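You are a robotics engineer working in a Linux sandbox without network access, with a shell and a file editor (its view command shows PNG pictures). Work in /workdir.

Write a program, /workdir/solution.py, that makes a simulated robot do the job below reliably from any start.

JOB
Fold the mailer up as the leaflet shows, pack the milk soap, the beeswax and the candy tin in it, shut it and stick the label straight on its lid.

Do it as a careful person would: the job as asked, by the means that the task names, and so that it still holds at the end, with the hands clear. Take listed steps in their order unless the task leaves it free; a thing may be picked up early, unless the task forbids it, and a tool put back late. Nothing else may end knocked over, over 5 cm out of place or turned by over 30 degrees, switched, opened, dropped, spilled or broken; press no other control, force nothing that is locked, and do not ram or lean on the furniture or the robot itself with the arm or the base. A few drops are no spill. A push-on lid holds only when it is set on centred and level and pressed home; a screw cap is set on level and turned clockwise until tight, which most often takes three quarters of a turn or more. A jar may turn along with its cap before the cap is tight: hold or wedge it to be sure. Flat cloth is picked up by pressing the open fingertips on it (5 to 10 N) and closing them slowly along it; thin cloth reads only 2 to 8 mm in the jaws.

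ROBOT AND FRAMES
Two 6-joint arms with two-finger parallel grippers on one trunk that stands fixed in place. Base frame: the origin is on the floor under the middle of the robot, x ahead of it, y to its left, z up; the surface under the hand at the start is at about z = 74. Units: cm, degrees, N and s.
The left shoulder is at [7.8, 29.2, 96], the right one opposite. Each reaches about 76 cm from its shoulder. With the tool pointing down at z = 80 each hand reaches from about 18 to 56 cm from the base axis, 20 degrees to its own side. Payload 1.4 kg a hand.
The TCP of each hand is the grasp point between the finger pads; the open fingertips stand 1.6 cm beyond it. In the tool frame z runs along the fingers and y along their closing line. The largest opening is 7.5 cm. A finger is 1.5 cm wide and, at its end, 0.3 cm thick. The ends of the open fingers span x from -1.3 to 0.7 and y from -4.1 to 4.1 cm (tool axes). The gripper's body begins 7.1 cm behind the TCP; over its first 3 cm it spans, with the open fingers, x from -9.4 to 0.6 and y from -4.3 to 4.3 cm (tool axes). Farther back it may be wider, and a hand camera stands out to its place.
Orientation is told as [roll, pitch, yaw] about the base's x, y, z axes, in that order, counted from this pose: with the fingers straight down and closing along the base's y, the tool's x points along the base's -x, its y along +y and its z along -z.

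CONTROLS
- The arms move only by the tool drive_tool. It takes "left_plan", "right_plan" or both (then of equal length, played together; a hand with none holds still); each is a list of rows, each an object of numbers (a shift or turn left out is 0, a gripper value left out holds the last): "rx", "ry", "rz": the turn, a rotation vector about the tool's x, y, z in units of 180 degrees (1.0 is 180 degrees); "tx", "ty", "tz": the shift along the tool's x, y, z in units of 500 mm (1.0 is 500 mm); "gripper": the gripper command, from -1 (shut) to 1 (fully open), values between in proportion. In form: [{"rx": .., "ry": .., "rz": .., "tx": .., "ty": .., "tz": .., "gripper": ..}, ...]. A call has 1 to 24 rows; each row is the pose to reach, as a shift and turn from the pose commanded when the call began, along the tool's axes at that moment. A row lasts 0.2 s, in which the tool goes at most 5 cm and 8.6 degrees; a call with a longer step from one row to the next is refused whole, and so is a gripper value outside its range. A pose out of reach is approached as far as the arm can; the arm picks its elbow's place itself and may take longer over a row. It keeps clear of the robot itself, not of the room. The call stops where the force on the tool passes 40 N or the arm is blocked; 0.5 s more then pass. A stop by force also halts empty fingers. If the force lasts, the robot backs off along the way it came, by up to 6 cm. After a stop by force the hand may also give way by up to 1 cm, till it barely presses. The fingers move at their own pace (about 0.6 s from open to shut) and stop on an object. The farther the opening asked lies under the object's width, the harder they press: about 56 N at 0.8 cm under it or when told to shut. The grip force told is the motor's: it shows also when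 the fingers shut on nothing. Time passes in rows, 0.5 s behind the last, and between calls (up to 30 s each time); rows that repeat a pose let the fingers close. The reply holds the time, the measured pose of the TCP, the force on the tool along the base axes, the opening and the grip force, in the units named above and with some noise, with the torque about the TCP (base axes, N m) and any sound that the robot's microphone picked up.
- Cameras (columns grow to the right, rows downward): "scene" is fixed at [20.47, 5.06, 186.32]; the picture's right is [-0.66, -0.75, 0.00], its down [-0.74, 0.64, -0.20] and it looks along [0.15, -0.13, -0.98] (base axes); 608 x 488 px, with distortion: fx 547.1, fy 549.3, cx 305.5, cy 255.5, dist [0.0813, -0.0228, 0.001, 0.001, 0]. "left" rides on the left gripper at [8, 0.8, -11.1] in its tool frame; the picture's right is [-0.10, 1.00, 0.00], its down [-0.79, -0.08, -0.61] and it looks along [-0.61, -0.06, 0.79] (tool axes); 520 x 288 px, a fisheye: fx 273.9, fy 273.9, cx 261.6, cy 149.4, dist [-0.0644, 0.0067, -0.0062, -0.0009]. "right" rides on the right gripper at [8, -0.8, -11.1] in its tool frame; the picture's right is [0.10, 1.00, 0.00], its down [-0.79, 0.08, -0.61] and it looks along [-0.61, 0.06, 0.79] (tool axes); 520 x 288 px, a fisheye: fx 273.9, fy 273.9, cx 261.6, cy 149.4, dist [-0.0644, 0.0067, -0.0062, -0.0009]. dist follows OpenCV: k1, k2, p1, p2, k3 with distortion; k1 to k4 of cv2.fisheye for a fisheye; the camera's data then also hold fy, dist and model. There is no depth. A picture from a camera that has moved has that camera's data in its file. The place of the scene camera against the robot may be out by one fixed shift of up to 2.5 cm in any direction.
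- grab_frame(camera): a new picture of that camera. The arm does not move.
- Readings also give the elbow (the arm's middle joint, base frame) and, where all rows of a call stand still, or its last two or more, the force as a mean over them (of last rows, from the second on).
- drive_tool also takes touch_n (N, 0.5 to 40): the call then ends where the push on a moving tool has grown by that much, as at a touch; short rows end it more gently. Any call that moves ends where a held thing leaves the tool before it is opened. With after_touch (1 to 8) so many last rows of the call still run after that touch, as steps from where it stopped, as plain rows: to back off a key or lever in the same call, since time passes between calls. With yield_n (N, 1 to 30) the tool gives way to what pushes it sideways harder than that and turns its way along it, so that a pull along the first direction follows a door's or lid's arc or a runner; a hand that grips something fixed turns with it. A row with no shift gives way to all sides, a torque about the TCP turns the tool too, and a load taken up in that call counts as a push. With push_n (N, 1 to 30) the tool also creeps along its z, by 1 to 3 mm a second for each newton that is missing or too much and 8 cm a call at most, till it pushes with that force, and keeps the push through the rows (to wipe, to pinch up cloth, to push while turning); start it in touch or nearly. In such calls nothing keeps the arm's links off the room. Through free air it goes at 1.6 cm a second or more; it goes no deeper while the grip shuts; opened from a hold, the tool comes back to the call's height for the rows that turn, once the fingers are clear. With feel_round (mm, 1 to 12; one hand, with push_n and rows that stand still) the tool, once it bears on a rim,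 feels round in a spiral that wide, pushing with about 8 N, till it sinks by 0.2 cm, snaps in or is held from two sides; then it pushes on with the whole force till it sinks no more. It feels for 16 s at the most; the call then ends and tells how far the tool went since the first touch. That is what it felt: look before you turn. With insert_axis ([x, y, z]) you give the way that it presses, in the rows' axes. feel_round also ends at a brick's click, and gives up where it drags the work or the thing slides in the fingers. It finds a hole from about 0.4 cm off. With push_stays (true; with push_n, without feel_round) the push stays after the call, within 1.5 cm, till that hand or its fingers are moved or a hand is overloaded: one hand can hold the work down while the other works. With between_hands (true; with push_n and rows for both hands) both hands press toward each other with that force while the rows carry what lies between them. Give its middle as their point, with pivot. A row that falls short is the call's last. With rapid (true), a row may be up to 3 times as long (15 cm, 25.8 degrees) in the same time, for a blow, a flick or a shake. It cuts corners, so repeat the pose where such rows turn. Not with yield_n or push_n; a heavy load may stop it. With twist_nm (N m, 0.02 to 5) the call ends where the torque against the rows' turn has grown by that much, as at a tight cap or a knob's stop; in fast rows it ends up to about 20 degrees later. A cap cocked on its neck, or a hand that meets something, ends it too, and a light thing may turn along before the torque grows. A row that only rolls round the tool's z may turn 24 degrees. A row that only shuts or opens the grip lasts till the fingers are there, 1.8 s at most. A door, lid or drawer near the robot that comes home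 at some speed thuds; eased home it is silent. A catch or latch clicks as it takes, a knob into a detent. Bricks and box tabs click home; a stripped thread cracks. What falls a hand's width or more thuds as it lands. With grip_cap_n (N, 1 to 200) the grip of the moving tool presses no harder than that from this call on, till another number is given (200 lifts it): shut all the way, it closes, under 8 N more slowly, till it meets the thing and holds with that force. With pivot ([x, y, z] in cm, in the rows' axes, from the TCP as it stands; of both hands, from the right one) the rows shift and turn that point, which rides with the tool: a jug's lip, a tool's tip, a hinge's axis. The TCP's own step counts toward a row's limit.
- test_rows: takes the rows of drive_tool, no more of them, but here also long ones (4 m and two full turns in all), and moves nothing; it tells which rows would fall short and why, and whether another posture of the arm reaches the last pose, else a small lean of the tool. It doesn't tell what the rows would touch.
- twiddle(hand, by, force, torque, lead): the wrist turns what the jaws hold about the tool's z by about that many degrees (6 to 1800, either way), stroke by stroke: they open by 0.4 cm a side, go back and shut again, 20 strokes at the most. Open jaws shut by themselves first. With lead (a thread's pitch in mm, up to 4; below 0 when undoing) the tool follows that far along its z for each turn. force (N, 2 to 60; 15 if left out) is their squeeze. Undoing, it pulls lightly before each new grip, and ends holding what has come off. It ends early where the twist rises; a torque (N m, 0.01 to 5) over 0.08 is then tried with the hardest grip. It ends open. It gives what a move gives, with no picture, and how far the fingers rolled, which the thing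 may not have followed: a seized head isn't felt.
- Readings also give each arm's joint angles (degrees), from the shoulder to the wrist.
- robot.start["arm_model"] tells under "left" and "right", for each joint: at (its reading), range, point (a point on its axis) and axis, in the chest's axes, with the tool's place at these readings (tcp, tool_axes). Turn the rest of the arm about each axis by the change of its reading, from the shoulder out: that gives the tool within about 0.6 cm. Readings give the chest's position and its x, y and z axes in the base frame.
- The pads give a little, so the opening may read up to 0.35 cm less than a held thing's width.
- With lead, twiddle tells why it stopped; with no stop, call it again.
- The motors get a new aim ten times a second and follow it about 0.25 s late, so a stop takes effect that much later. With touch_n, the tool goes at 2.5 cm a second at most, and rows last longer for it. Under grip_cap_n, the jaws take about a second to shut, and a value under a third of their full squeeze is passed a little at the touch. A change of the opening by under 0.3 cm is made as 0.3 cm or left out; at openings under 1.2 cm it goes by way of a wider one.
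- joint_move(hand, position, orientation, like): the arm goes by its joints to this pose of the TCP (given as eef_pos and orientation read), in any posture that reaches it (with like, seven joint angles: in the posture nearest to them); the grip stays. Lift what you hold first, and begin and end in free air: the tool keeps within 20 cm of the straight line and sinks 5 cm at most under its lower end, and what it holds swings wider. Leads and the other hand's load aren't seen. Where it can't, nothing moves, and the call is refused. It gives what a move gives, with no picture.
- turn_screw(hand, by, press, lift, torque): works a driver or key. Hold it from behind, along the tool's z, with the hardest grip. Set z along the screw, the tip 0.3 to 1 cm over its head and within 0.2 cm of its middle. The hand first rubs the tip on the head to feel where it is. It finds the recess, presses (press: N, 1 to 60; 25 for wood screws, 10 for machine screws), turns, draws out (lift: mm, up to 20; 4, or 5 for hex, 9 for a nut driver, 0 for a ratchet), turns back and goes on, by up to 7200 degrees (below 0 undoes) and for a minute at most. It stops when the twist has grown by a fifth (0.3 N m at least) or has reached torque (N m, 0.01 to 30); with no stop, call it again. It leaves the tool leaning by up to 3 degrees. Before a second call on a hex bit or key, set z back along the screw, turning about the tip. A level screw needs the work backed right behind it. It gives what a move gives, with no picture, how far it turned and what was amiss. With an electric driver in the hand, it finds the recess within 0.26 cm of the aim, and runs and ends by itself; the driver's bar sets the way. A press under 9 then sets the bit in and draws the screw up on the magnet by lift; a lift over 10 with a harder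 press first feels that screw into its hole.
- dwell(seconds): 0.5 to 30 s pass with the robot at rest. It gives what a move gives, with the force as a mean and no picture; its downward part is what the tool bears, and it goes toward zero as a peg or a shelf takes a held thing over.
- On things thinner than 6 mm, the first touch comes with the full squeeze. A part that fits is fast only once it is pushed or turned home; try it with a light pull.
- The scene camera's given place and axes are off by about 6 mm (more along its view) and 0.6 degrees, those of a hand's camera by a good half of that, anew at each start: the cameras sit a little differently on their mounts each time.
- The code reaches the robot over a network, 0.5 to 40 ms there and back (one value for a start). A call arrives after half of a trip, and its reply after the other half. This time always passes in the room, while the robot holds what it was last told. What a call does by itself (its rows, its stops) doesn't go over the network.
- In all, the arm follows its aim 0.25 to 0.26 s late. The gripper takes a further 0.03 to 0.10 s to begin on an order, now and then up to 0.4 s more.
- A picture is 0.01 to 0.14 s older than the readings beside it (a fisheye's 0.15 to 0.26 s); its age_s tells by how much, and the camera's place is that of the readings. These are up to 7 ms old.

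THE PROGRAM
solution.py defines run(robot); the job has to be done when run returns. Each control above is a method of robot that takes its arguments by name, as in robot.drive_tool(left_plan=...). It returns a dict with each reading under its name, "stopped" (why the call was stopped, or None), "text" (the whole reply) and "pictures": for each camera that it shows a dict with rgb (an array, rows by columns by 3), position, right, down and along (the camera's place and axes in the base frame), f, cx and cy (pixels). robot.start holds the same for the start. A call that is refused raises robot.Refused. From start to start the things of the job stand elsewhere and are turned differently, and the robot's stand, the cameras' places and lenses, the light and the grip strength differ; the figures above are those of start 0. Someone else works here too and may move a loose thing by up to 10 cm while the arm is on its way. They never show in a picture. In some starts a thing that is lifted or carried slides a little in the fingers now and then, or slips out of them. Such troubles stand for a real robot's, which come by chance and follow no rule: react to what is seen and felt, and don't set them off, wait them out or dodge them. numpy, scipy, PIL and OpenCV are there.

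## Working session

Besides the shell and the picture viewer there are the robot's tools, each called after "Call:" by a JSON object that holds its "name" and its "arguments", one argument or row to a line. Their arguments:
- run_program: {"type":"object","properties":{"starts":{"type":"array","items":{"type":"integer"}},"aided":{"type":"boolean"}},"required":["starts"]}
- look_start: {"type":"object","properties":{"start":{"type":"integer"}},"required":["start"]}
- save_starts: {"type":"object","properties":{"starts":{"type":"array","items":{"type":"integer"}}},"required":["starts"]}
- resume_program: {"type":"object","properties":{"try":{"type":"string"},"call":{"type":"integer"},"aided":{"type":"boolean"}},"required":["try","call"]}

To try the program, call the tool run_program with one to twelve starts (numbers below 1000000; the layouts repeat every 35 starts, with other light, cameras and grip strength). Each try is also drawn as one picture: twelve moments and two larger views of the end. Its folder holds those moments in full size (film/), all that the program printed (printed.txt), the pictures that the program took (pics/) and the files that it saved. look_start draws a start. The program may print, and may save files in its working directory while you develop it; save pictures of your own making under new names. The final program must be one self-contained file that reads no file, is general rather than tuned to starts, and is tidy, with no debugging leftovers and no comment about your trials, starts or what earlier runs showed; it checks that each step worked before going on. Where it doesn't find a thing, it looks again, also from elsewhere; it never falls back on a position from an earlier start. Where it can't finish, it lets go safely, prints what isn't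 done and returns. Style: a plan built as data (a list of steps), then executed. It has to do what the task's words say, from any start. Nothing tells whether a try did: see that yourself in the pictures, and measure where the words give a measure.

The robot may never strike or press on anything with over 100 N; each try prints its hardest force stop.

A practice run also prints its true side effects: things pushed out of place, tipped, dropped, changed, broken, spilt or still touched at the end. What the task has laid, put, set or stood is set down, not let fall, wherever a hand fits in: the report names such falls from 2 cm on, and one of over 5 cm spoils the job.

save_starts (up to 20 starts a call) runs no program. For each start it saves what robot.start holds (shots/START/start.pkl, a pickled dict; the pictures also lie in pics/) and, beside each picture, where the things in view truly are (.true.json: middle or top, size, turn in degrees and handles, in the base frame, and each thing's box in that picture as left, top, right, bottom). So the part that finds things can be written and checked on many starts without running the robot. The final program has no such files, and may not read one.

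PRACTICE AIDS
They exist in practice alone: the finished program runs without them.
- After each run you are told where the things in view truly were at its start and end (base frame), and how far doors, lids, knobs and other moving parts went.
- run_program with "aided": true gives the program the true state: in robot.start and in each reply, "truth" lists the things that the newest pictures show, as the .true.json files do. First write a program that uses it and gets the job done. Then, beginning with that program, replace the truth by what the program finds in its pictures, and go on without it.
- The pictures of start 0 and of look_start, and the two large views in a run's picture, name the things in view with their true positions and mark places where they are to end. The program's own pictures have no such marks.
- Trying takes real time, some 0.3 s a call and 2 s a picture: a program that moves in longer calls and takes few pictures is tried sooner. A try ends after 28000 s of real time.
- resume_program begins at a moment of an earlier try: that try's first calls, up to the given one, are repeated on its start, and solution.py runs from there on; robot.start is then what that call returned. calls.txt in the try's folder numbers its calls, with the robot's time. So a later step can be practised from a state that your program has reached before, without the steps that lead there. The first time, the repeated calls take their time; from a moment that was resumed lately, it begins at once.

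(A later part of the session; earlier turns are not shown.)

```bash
    return [Travel('right', grip(x, z + 3)),
            move('right', grip(x, z), grip(x, z - 1.2), grip(-2.4, 2.2), grip(-2.9, 1),
                 step=0.7, hold=1),
            Travel('left', dab(3, 0, 3)), *press('left', dab(3, 0), -6 * UP, 3),
            move('right', opened, hold=3), move('right', shifted(opened, -4.5 * X), step=0.6),
            move('right', shifted(opened, 4 * UP - 6 * X)), Travel('right', None),
            move('left', dab(3, 0), dab(3, 0, 2))]


def press_label():
    script = [Travel('left', dab(2, 0, 2.5, 3.4))]
    for x, y in product((2, -2), (-2.2, 0, 2.2)):
        on, over = dab(x, y, 0, 3.4), dab(x, y, 1.3, 3.4)
        script.append(move('left', over, on, pushing(on, -10 * UP), on, over, step=0.8))
    return script + [move('left', dab(-2, 2.2, 4, 3.4))]


E
cat > src/50_planner.py <<'E'
# ---------------------------------------------------------------- rehearsing and placing

def stack(goals):
    return Goal(*map(np.array, zip(*goals)))


def interpolate(starts, goals, step, turn):
    """Tracks of equal length from each hand's start through its goals."""
    tracks, starts = {hand: [] for hand in goals}, dict(starts)
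    for ends in zip(*goals.values()):
        legs, count = [], 1
        for hand, b in zip(goals, ends):
            a, starts[hand] = starts[hand], b
            if a.width == b.width:
                a = a._replace(point=a.point + a.axes @ (b.offset - a.offset), offset=b.offset)
            spin = turn_between(a.axes, b.axes)
            count = max(count, norm(b.point - a.point) / step, norm(spin) / turn,
                        norm(b.force - a.force) / 4, abs(b.width - a.width) / 2)
            legs.append((hand, a, b, spin))
        for f in np.linspace(0, 1, int(np.ceil(count - 1e-6)) + 1)[1:]:
            for hand, a, b, spin in legs:
                mixed = Goal(*[p + f * (q - p) for p, q in zip(a, b)])
                tracks[hand].append(mixed._replace(axes=a.axes @ rot(f * spin)))
    return tracks


def moments(script):
    """Where the hands are in the course of a script, without those that differ little."""
    now, kept = {}, []

    def note():
        last = kept[-1] if kept else {}
        if now and (set(now) != set(last) or any(
                norm(g.point - last[h].point) + norm(turn_between(g.axes, last[h].axes)) / 4
                + norm(g.force - last[h].force) / 2 > 2 for h, g in now.items())):
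            kept.append(dict(now))

    for entry in script:
        if isinstance(entry, Travel):
            now[entry.hand] = entry.goal
            now = {hand: goal for hand, goal in now.items() if goal}
            note()
        moves = entry.bite + [entry.roll] if isinstance(entry, Scoop) else [entry]
        for goals in [m.goals for m in moves if isinstance(m, Move)]:
            tracks = interpolate({h: now.get(h, goals[h][0]) for h in goals}, goals, 2, 8)
            for row in zip(*tracks.values()):
                now.update(zip(tracks, row))
                note()
    return kept


def block_distance(points, site, size):
    """Distance of points from a block that stands on the table."""
    axes, origin = frame(site)
    local = (points - origin) @ axes - UP * size[2] / 2
    return norm(np.maximum(abs(local) - np.divide(size, 2), 0))


class Room:
    """What the arms and the mailer have to keep clear of, and the reckoning of how well they do.
    Every `slack` is a margin in about cm: below zero the thing cannot be done."""
    TRUNK_FRONT, TRUNK_TOP = 16.6, 86.0

    def __init__(self):
        self.arms = {hand: Arm(hand) for hand in HANDS}
        self.near, self.far, self.right, self.left = 0.0, np.inf, -np.inf, np.inf
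        self.label = None

    def distance(self, points):
        """Distance of points from the feeder and from whatever stands round the work area."""
        x, y = points[..., 0], points[..., 1]
        distance = np.minimum(self.far - x, np.minimum(y - self.right + 8, self.left + 8 - y))
        if self.label is None:
            return distance
        feeder = self.label + np.r_[heading(self.label[2])[:2] * (FEEDER_BEHIND_LABEL - 1.2), 0]
        return np.minimum(distance, block_distance(points, feeder, FEEDER_SIZE + 2.4 * X))

    def clearance(self, hull, parts=slice(None)):
        along = np.linspace(0, 1, 4)[:, None]
        points = hull[..., :1, :] + along * (hull[..., 1:, :] - hull[..., :1, :])
        around = (self.distance(points).min(-1) - HULL_RADIUS)[..., parts].min(-1)
        above = (hull[..., 2].min(-1) - TABLE - HULL_RADIUS)[..., PAST_FINGERS].min(-1)
        return np.minimum(around - 0.5, above + 0.5)

    def trunk_clearance(self, hull):
        outside = np.maximum(hull[..., 0] - self.TRUNK_FRONT, hull[..., 2] - self.TRUNK_TOP)
        return (outside.min(-1) - HULL_RADIUS).min(-1)

    def hand_slack(self, hand, goal, parts=slice(None)):
        """The slack of one arm at goals in the room's frame, and its true and commanded hulls."""
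        arm = self.arms[hand]
        q, reach = arm.joints(goal)
        sent = q + arm.preload(q, goal)
        true, told = arm.hull(arm.posture(q), goal.width), arm.hull(arm.nominal(sent), goal.width)
        bent = (np.minimum(q, sent)[..., 2] - FOREARM_KINK - 12) / 6
        off_table = goal.point[..., 0] - self.near - 0.5 + 5 * np.maximum(
            goal.point[..., 2] - TABLE - 1, 0)
        slacks = [reach + 0.5, bent, (joint_slack(sent) - 1) / 3, (joint_slack(q) - 1) / 3,
                  self.clearance(true, parts), self.trunk_clearance(told), off_table]
        return np.min(np.broadcast_arrays(*slacks), 0), true, told

    def slack(self, rows, sites, parts=slice(None)):
        """The slack of a script's moments with its frame at each of the sites."""
        sites = np.atleast_2d(np.asarray(sites, float))
        if len(sites) > 100:
            return np.concatenate([self.slack(rows, some, parts)
                                   for some in np.array_split(sites, len(sites) // 60)])
        slack, hulls = np.full(len(sites), np.inf), []
        for hand in HANDS:
            present = [row for row in rows if hand in row]
            if present:
                goals = placed_goal(sites[:, None], stack([row[hand] for row in present]))
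                own, true, told = self.hand_slack(hand, goals, parts)
                shared = [len(row) == 2 for row in present]
                slack = np.minimum(slack, own.min(1))
                hulls.append((true[:, shared], told[:, shared]))
        alive = slack > -1
        if len(hulls) == 2 and hulls[0][0].size and alive.any():
            for left, right in zip(*hulls):
                gap = hull_gap(left[alive], right[alive]).min(1)
                slack[alive] = np.minimum(slack[alive], gap + 0.3)
        return slack

    def mailer_slack(self, angles, sites):
        """How well the mailer stands on the table at the sites, clear of the things round it."""
        points = at_site(sites, surface_points(angles, 4.0))
        base = at_site(sites, np.c_[PANELS['base'].outline, np.zeros(4)])
        return np.minimum(self.distance(points).min(-1) - 0.7, base[..., 0].min(-1) - self.near)


E
cat > tools/lib.py <<'E'
import pickle,glob,json,sys,time,os
for _f in sorted(glob.glob('/workdir/src/[0-9]*.py')): exec(compile(open(_f).read(),_f,'exec'))
np.set_printoptions(precision=2,suppress=True,linewidth=200)
EDGE=dict(enumerate([20.5,15,26.5,30,18,15.5,20.5,19.5,25.5,15.5,17.5,20.5,29,21,19,15.5,34.5,16,19.5,30.5,25,30,25.5,20.5,28.5,14.5,35.5,19.5,18.5,31,30,29.5,29.5,14,25]))
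RIGHT=dict(enumerate([-70,-70,-57,-66,-65,-60,-62,-66,-61,-72,-60,-66,-54,-56,-65,-63,-55,-62,-57,-61,-57,-71,-62,-60,-75,-72,-65,-60,-63,-76,-76,-75,-58,-55,-60]))
def truth(s):
    T={}
    for c in ['scene','left','right']:
        for t in json.load(open(f'/workdir/shots/{s}/pics/000_{c}.true.json'))['things']: T[t['name']]=t
    return T
def start(s): return pickle.load(open(f'/workdir/shots/{s}/start.pkl','rb'))
def tsite(t,d=90): return np.array([*t['centre'][:2],wrap(t['yaw']+d)])
def troom(s):
    r=Room(); r.near=EDGE[s]; r.far=r.near+48; r.right=RIGHT[s]; r.left=r.right+130; r.label=tsite(truth(s)['label']); return r
E
cat > tools/map.py <<'E'
exec(open('/workdir/tools/lib.py').read())
SC={'A1':(lift_front_wall(),90),'A2':(hold_base()+lift_back_wall()+fold_back_wall(),90),'A3':(fold_front_wall(),90),'TA':(take_wall('left'),90),
'R':(take_wall('left')+bear_on_wall('left')+fold_ears('right')+right_back_wall('right')+lift_side_wall('right')+roll_side_wall('right'),0),'CR':(click_side_wall('right'),0),
'L':(take_wall('right')+bear_on_wall('right')+fold_ears('left')+lift_side_wall('left')+roll_side_wall('left'),0),'CL':(click_side_wall('left'),0),
'P':(sum([put_in('left',i,30) for i in ITEMS.values()],[]),0),'C':(fold_wings()+fold_tuck()+shut_lid(),0),'LB':(lay_label(35,-1)+press_label(),0)}
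if __name__=='__main__':
  r=Room(); xs=np.arange(58,29,-2); ys=np.arange(26,-15,-2)
  for k in sys.argv[1:]:
    sc,a=SC[k]; rows=moments(sc); t=time.time(); das=(-30,-15,0,15)
    S=[r.slack(rows,[(x,y,a+da) for x in xs for y in ys]).reshape(len(xs),-1) for da in das]; print(k,len(rows),'rows %.1fs'%(time.time()-t),'y 26..-14, da',das)
    for i,x in enumerate(xs): print(x,' | '.join(''.join('.' if v<-1 else '-' if v<0 else str(min(9,int(v*4))) for v in s[i]) for s in S))
E
python3 tools/map.py A1 A2 A3 R L
```

```text
A1 41 rows 2.1s y 26..-14, da (-30, -15, 0, 15)
58 ..................... | ..................... | ..................... | .....................
56 ..................... | ...........41........ | ...............-3.... | .....................
54 ..................... | .........5899985..... | ............0589995.. | .....................
52 ..................... | .......18999999985... | ..........2799999997- | .....................
50 .......--36764-...... | ......59999999999982. | ........1799999999998 | .....................
48 .......-0379999850... | .....7999999999999995 | .......69999999999999 | ..........47762-.....
46 .......-047999999972. | ....59999999999999999 | .....-799999999999999 | ........3899999950...
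44 .......-1489999999996 | ...159999999999999999 | ....29999999999999999 | .......699999999994-.
42 .......-1333333333333 | ..-049999999999999999 | ...299999999999999999 | .....0899999999999962
40 .......-------------- | ...-49999999999998877 | ..2999999999999999999 | ....29999999999999997
38 ..................... | ...-111112222111100-- | .-9999999999999999999 | ...299999999999999999
36 ..................... | ..................... | .77777778777777666554 | ..1999999999999999999
34 ..................... | ..................... | ------000000--------- | .-8999999999999999999
32 ..................... | ..................... | ..................... | .77654433333333333334
30 ..................... | ..................... | ..................... | 00------.......------
A2 101 rows 3.2s y 26..-14, da (-30, -15, 0, 15)
58 ..................... | ..................... | ..................... | .....................
56 ..................... | ..................... | ..................... | .....................
54 ..................... | ..................... | ..................... | .....................
52 ..................... | ..................... | ..................... | .....................
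50 ..................... | ..................... | ..................... | .....................
48 ..................... | ..................... | ..................... | .....................
46 ..................... | ..................... | ..................... | .........---.........
44 ..................... | ..................... | ............-........ | ......-59999972......
42 ..................... | ..................... | ............162...... | ......0688889995.....
40 ..................... | ..................... | ...........-5995..... | ......00000001112-...
38 ..................... | ..................... | ..........-279996.... | .....................
36 ..................... | ..................... | ..........-4999997... | .....................
34 ..................... | ................-1... | .........-168889997.. | .....................
32 ..................... | ..................-.. | .........----0011222. | .....................
30 ..................... | ..................... | ..................... | .....................
A3 36 rows 1.6s y 26..-14, da (-30, -15, 0, 15)
58 ..................... | ..................... | ..................... | .....................
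56 ..................... | ..................... | ..................... | .....................
54 ..................... | ..................... | ..................... | .....................
52 ----................. | ...-................. | ..................... | .....................
50 -------.............. | ..-----.............. | ......-.............. | .....................
48 ---------............ | ---------............ | ....-----............ | .....................
46 -----------.......... | -----------.......... | ..-0000----.......... | .....................
44 -------------........ | -------------........ | .1111110000--........ | ......222221-........
42 --------------....... | 000000000-----....... | 22222222111000....... | ....233333210-.......
40 ---------------...... | 111111111000---...... | 333333332221110...... | ...4444443210---.....
38 ..................... | 11222221111100--..... | 3444444433322211..... | .-555555532100---....
36 ..................... | 1222322222221100-.... | 44455554444333211.... | -6666666543110----...
34 ..................... | 00000000000000000-... | 555566555554432110... | 77777777543210----...
32 ..................... | ..................... | 556666666655432100-.. | 77788777643210-----..
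30 ..................... | ..................... | 444555566666432100-.. | 777888876532100-----.
R 111 rows 3.5s y 26..-14, da (-30, -15, 0, 15)
58 ..................... | ..................... | ..................... | .....................
56 ..................... | ..................... | ..................... | .....................
54 ........2221-........ | ..................... | ..................... | .....................
52 .......444444441..... | ..................... | ..................... | .....................
50 ......------------... | ..................... | ..................... | .....................
48 ..................... | .......-256676654-... | ..................... | .....................
46 ..................... | ....1111111111111111. | ..................... | .....................
44 ..................... | ..................... | ..................... | .....................
42 ..................... | ..................... | ..................... | .....................
40 ..................... | ..................... | .........256541...... | .....................
38 ..................... | ..................... | .....--------------.. | .....................
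36 ..................... | ..................... | ..................... | .....................
34 ..................... | ..................... | ..................... | .....................
32 ..................... | ..................... | ..................... | ...........---.......
30 ..................... | ..................... | ..................... | ..............-----..
L 101 rows 3.8s y 26..-14, da (-30, -15, 0, 15)
58 ..................... | ..................... | ..................... | .....................
56 ..................... | ..................... | ..................... | .....................
54 ..................... | ..................... | ..................... | .............-45541-.
52 ..................... | ..................... | ..................... | ..........-5899999998
50 ..................... | ..................... | ..................... | ........0699999999999
48 ..................... | ..................... | ..................... | ......-69999999999999
46 ..................... | ..................... | ..................... | .....1111111111111111
44 ..................... | ..................... | ...............-24554 | .....................
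42 ..................... | ..................... | ...........2689999999 | .....................
40 ..................... | ..................... | ........-666666666666 | .....................
38 ..................... | ..................... | .......-------------- | .....................
36 ..................... | ..................... | ..................... | .....................
34 ..................... | .............-12321-. | ..................... | .....................
32 ..................... | ..........11111111111 | ..................... | .....................
30 ..................... | .......------........ | ..................... | .....................
```

```bash
cd /workdir; ls; wc -l src/*.py tools/*.py; cat src/10_base.py src/20_arm.py
```

```text
dev
pics
runs
shots
solution.py
src
start0
tools
  127 src/10_base.py
  128 src/20_arm.py
  103 src/30_mailer.py
  420 src/40_scripts.py
  130 src/50_planner.py
   13 tools/kintest.py
   14 tools/lib.py
   11 tools/map.py
  946 total
"""Fold a roll-end mailer, pack it, shut it and label it with two arms.

The job is the list PLAN at the end of this file. Each step has an action and a check. An action
builds a script (a list of moves, mostly in the mailer's frame), rehearses it against a model of
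the arms and the room, and plays it. Units are cm, degrees and N. In the mailer's frame x points
from the front wall to the lid, y to the left and z up from the table.
"""
from collections import namedtuple
from itertools import product

import cv2
import numpy as np
from scipy import ndimage, sparse
from scipy.sparse.csgraph import dijkstra
from scipy.spatial.transform import Rotation

HANDS = ('left', 'right')
SIGN = {'left': 1, 'right': -1}
OTHER = {'left': 'right', 'right': 'left'}
TABLE = 74.0
X, Y, UP = np.eye(3)
ZERO = np.zeros(3)
LEVEL = np.diag([-1.0, 1.0, -1.0])


class Trouble(Exception):
    """Something did not go as planned: back off, look again and retry."""


# ---------------------------------------------------------------- geometry

def cos_sin(angle):
    return np.cos(np.radians(angle)), np.sin(np.radians(angle))


def heading(angle):
    c, s = cos_sin(angle)
    return np.stack([c, s, 0 * c], -1)


def bearing(vector):
    return np.degrees(np.arctan2(vector[..., 1], vector[..., 0]))


def wrap(angle, period=360):
    return (angle + period / 2) % period - period / 2


def dot(a, b):
    return np.einsum('...i,...i->...', a, b)


def norm(vector):
    return np.sqrt(dot(vector, vector))


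def unit(vector):
    vector = np.asarray(vector, float)
    return vector / (norm(vector)[..., None] + 1e-12)


def apply(matrix, vector):
    return np.einsum('...ij,...j->...i', matrix, vector)


def rot(vector):
    """Rotation matrices of rotation vectors."""
    vector = np.radians(vector)
    matrices = Rotation.from_rotvec(vector.reshape(-1, 3)).as_matrix()
    return matrices.reshape(*vector.shape, 3)


def turn_between(a, b):
    """The rotation vector, in the axes a, that takes them to the axes b."""
    return np.degrees(Rotation.from_matrix(np.swapaxes(a, -1, -2) @ b).as_rotvec())


def frame(site):
    """Axes and origin of a site (x, y, angle) on the table."""
    site = np.asarray(site, float)
    return rot(site[..., 2:] * UP), site * [1, 1, 0] + TABLE * UP


def at_site(site, points):
    axes, origin = frame(site)
    return points @ np.swapaxes(axes, -1, -2) + origin[..., None, :]


def segment_distance(a, b):
    u, v = a[..., 1, :] - a[..., 0, :], b[..., 1, :] - b[..., 0, :]
    w = a[..., 0, :] - b[..., 0, :]
    uu, vv, uv, uw, vw = dot(u, u) + 1e-9, dot(v, v) + 1e-9, dot(u, v), dot(u, w), dot(v, w)
    s = np.clip((uv * vw - uw * vv) / (uu * vv - uv * uv + 1e-9), 0, 1)
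    t = np.clip((uv * s + vw) / vv, 0, 1)
    s = np.clip((uv * t - uw) / uu, 0, 1)
    return norm(w + u * s[..., None] - v * t[..., None])


def fit(residual, prior, scale=np.inf, start=None, rounds=6):
    """Robust Gauss-Newton with a zero-mean prior; gives the solution and its information."""
    prior = np.asarray(prior, float)
    x = np.zeros(len(prior)) if start is None else np.array(start, float)
    for _ in range(rounds):
        r = residual(x)
        jacobian = np.stack([(residual(x + d) - r) / 1e-3 for d in 1e-3 * np.eye(len(x))], 1)
        weighted = jacobian.T / (1 + (r / scale) ** 2)
        information = weighted @ jacobian + np.diag(prior ** -2)
        x = x - np.linalg.solve(information, weighted @ r + x / prior ** 2)
    return x, information


def climb(score, x, steps, levels=4):
    """Pattern search for a maximum, halving the steps at each level."""
    x, steps = np.array(x, float), np.diag(np.array(steps, float))
    best = score(x)
    for _ in range(levels):
        improved = True
        while improved:
            improved = False
            for step in np.r_[steps, -steps]:
                value = score(x + step)
                if value > best:
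                    x, best, improved = x + step, value, True
        steps /= 2
    return x, best


# ---------------------------------------------------------------- arms

# A contact point to reach with the tool's axes, the opening, the push to exert there and the
# point's offset from the middle of the fingertips. With a leading dimension it is a track.
Goal = namedtuple('Goal', 'point axes width force offset')
Posture = namedtuple('Posture', 'tip axes pivots spindles')

FINGERTIP = 1.6
WRIST_TO_TIP = np.array([4.4, 0, 16.63 + FINGERTIP])
SHOULDER_OFFSET, UPPER_ARM, FOREARM, FOREARM_KINK, WRIST = 2.0, 26.4, 25.22, 13.76, 7.4
JOINT_RANGE = np.array([[-148, -88, 2, -88, 2, -118], [173, 118, 175, 88, 178, 118]])
JOINT_STIFFNESS = np.array([80, 80, 80, 10, 10, 10])
JOINT_FRICTION = np.array([0.3, 0.6, 0.35, 0.3, 0.4, 0.35])

# Capsules (end, end, radius) round one finger and round the rest of the hand, in tool axes.
FINGER_HULL = [([0, 0.1, -0.4], [0, 1.6, -7.6], 0.45), ([0, 0.1, -0.4], [-5.8, 0.8, -5.4], 0.45),
               ([-5.8, 0.8, -5.4], [-8.7, 1.2, -7.1], 0.6), ([-8.3, 1, -7.9], [0, 1, -7.9], 1.0)]
HAND_HULL = [([-4.45, 0, -12.1], [-4.45, 0, -15.6], 3.0),
             ([-8, -3.3, -10.1], [-8, 3.3, -10.1], 1.2), ([-1, -3.3, -10.1], [-1, 3.3, -10.1], 1.2),
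             ([0, 0, -13.6], [8, 0.8, -14.1], 1.0), ([8.7, 0.8, -13.6], [8.7, 0.8, -13.5], 2.0),
             ([-4.45, 0, -18.2], [-4.45, 0, -17.2], 3.0)]
HULL_RADIUS = np.array([c[2] for c in 2 * FINGER_HULL + HAND_HULL] + [3.2, 2.8, 2.7])
FINGER_ENDS = np.array([c[:2] for c in FINGER_HULL])
TOOL_ENDS = np.r_[FINGER_ENDS, FINGER_ENDS * [1, -1, 1], [c[:2] for c in HAND_HULL]]
TOOL_SPREAD = np.r_[4 * [0.5], 4 * [-0.5], 6 * [0]][:, None, None] * Y
PAST_FINGERS = slice(8, None)


class Arm:
    """Kinematics of one arm. Its readings are off by `error`, which is found by calibration:
    six joint offsets, a shift and two tilts of the shoulder, and the camera's seat."""

    def __init__(self, hand):
        self.sign = SIGN[hand]
        self.shoulder = np.array([6.0, 30.0 * self.sign, 96.0])
        self.error = np.zeros(17)

    def nominal(self, q):
        """The posture at the joint readings q as the robot itself reckons it."""
        q = np.moveaxis(np.asarray(q, float), -1, 0)
        out = heading(-self.sign * q[0])
        across = np.cross(UP, out)

        def link(angle):
            c, s = cos_sin(angle[..., None])
            return s * out + c * UP

        pitch = q[1] + q[2] + q[3]
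        shoulder = self.shoulder + SHOULDER_OFFSET * out
        elbow = shoulder + UPPER_ARM * link(q[1])
        knuckle = elbow + FOREARM * link(q[1] + q[2] - FOREARM_KINK)
        wrist = knuckle + WRIST * link(pitch)
        hinge = link(pitch - 90)
        c, s = cos_sin(q[4][..., None] - 90)
        z = c * link(pitch) + self.sign * s * across
        c, s = cos_sin(self.sign * q[5][..., None])
        x = -c * hinge + s * np.cross(z, hinge)
        axes = np.stack([x, np.cross(z, x), z], -1)
        pivots = np.stack([self.shoulder + 0 * out, shoulder, elbow, knuckle, wrist, wrist], -2)
        spindles = np.stack([-self.sign * UP + 0 * out, across, across, across,
                             self.sign * hinge, -self.sign * z], -2)
        return Posture(wrist + axes @ WRIST_TO_TIP, axes, pivots, spindles)

    def nominal_joints(self, tip, axes):
        """Joint readings for a pose, and by how much it lies within the arm's reach."""
        z = axes[..., 2]
        wrist = tip - axes @ WRIST_TO_TIP - self.shoulder
        out = heading(bearing(wrist))
        pitch = np.degrees(np.arctan2(dot(z, out), z[..., 2])) % 360
        yaw = np.degrees(np.arcsin(np.clip(self.sign * dot(z, np.cross(UP, out)), -1, 1)))
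        c, s = cos_sin(pitch)
        hinge = s[..., None] * UP - c[..., None] * out
        roll = np.arctan2(dot(axes[..., 0], np.cross(z, hinge)), -dot(axes[..., 0], hinge))
        far, high = dot(wrist, out) - SHOULDER_OFFSET - WRIST * s, wrist[..., 2] - WRIST * c
        span = np.hypot(far, high)
        cosine = (span ** 2 - UPPER_ARM ** 2 - FOREARM ** 2) / (2 * UPPER_ARM * FOREARM)
        bend = np.arccos(np.clip(cosine, -1, 1))
        lift = np.degrees(np.arctan2(far, high) - np.arctan2(FOREARM * np.sin(bend),
                                                             UPPER_ARM + FOREARM * np.cos(bend)))
        elbow = np.degrees(bend) + FOREARM_KINK
        q = [-self.sign * bearing(wrist), lift, elbow, pitch - lift - elbow, yaw + 90,
             self.sign * np.degrees(roll)]
        return np.stack(q, -1), UPPER_ARM + FOREARM - span

    def posture(self, q, error=None):
        """The true posture at the joint readings q."""
        error = self.error if error is None else error
        tip, axes, pivots, spindles = self.nominal(q + error[:6])
        tilt = rot(np.r_[error[9:11], 0])
        shift = self.shoulder + error[6:9] - tilt @ self.shoulder
        return Posture(tip @ tilt.T + shift, tilt @ axes, pivots @ tilt.T + shift,
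                       spindles @ tilt.T)

    def joints(self, goal):
        """Joint readings at which the hand truly meets the goal, and the reach to spare."""
        tilt = rot(np.r_[self.error[9:11], 0])
        tip = goal.point - apply(goal.axes, goal.offset) - self.error[6:9] - self.shoulder
        q, reach = self.nominal_joints(tip @ tilt + self.shoulder, tilt.T @ goal.axes)
        return q - self.error[:6], reach

    def preload(self, q, goal):
        """How far beyond q the soft joints must be sent to exert the goal's force."""
        _, _, pivots, spindles = self.posture(q)
        levers = np.cross(spindles, goal.point[..., None, :] - pivots) / 100
        return np.degrees(dot(levers, goal.force[..., None, :]) / JOINT_STIFFNESS)

    def hull(self, posture, width):
        """The ends of the capsules round the hand, wrist and forearm."""
        tip, axes, pivots, spindles = posture
        local = TOOL_ENDS + TOOL_SPREAD * np.asarray(width, float)[..., None, None, None]
        tool = np.einsum('...ij,...kej->...kei', axes, local * [1, self.sign, 1])
        elbow, knuckle, wrist = (pivots[..., k, :] for k in (2, 3, 4))
        across, hinge = spindles[..., 3, :], self.sign * spindles[..., 4, :]
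        links = [(wrist + 2 * hinge, wrist + 7 * hinge),
                 (knuckle - 2.5 * across, knuckle + 2.5 * across), (elbow, knuckle)]
        links = np.stack([np.stack(ends, -2) for ends in links], -3)
        return np.concatenate([tool + tip[..., None, None, :], links], -3)


def hull_gap(a, b):
    distance = segment_distance(a[..., :, None, :, :], b[..., None, :, :, :])
    return (distance - HULL_RADIUS[:, None] - HULL_RADIUS).min((-1, -2))


def joint_slack(q):
    return np.minimum(q - JOINT_RANGE[0], JOINT_RANGE[1] - q).min(-1)
```

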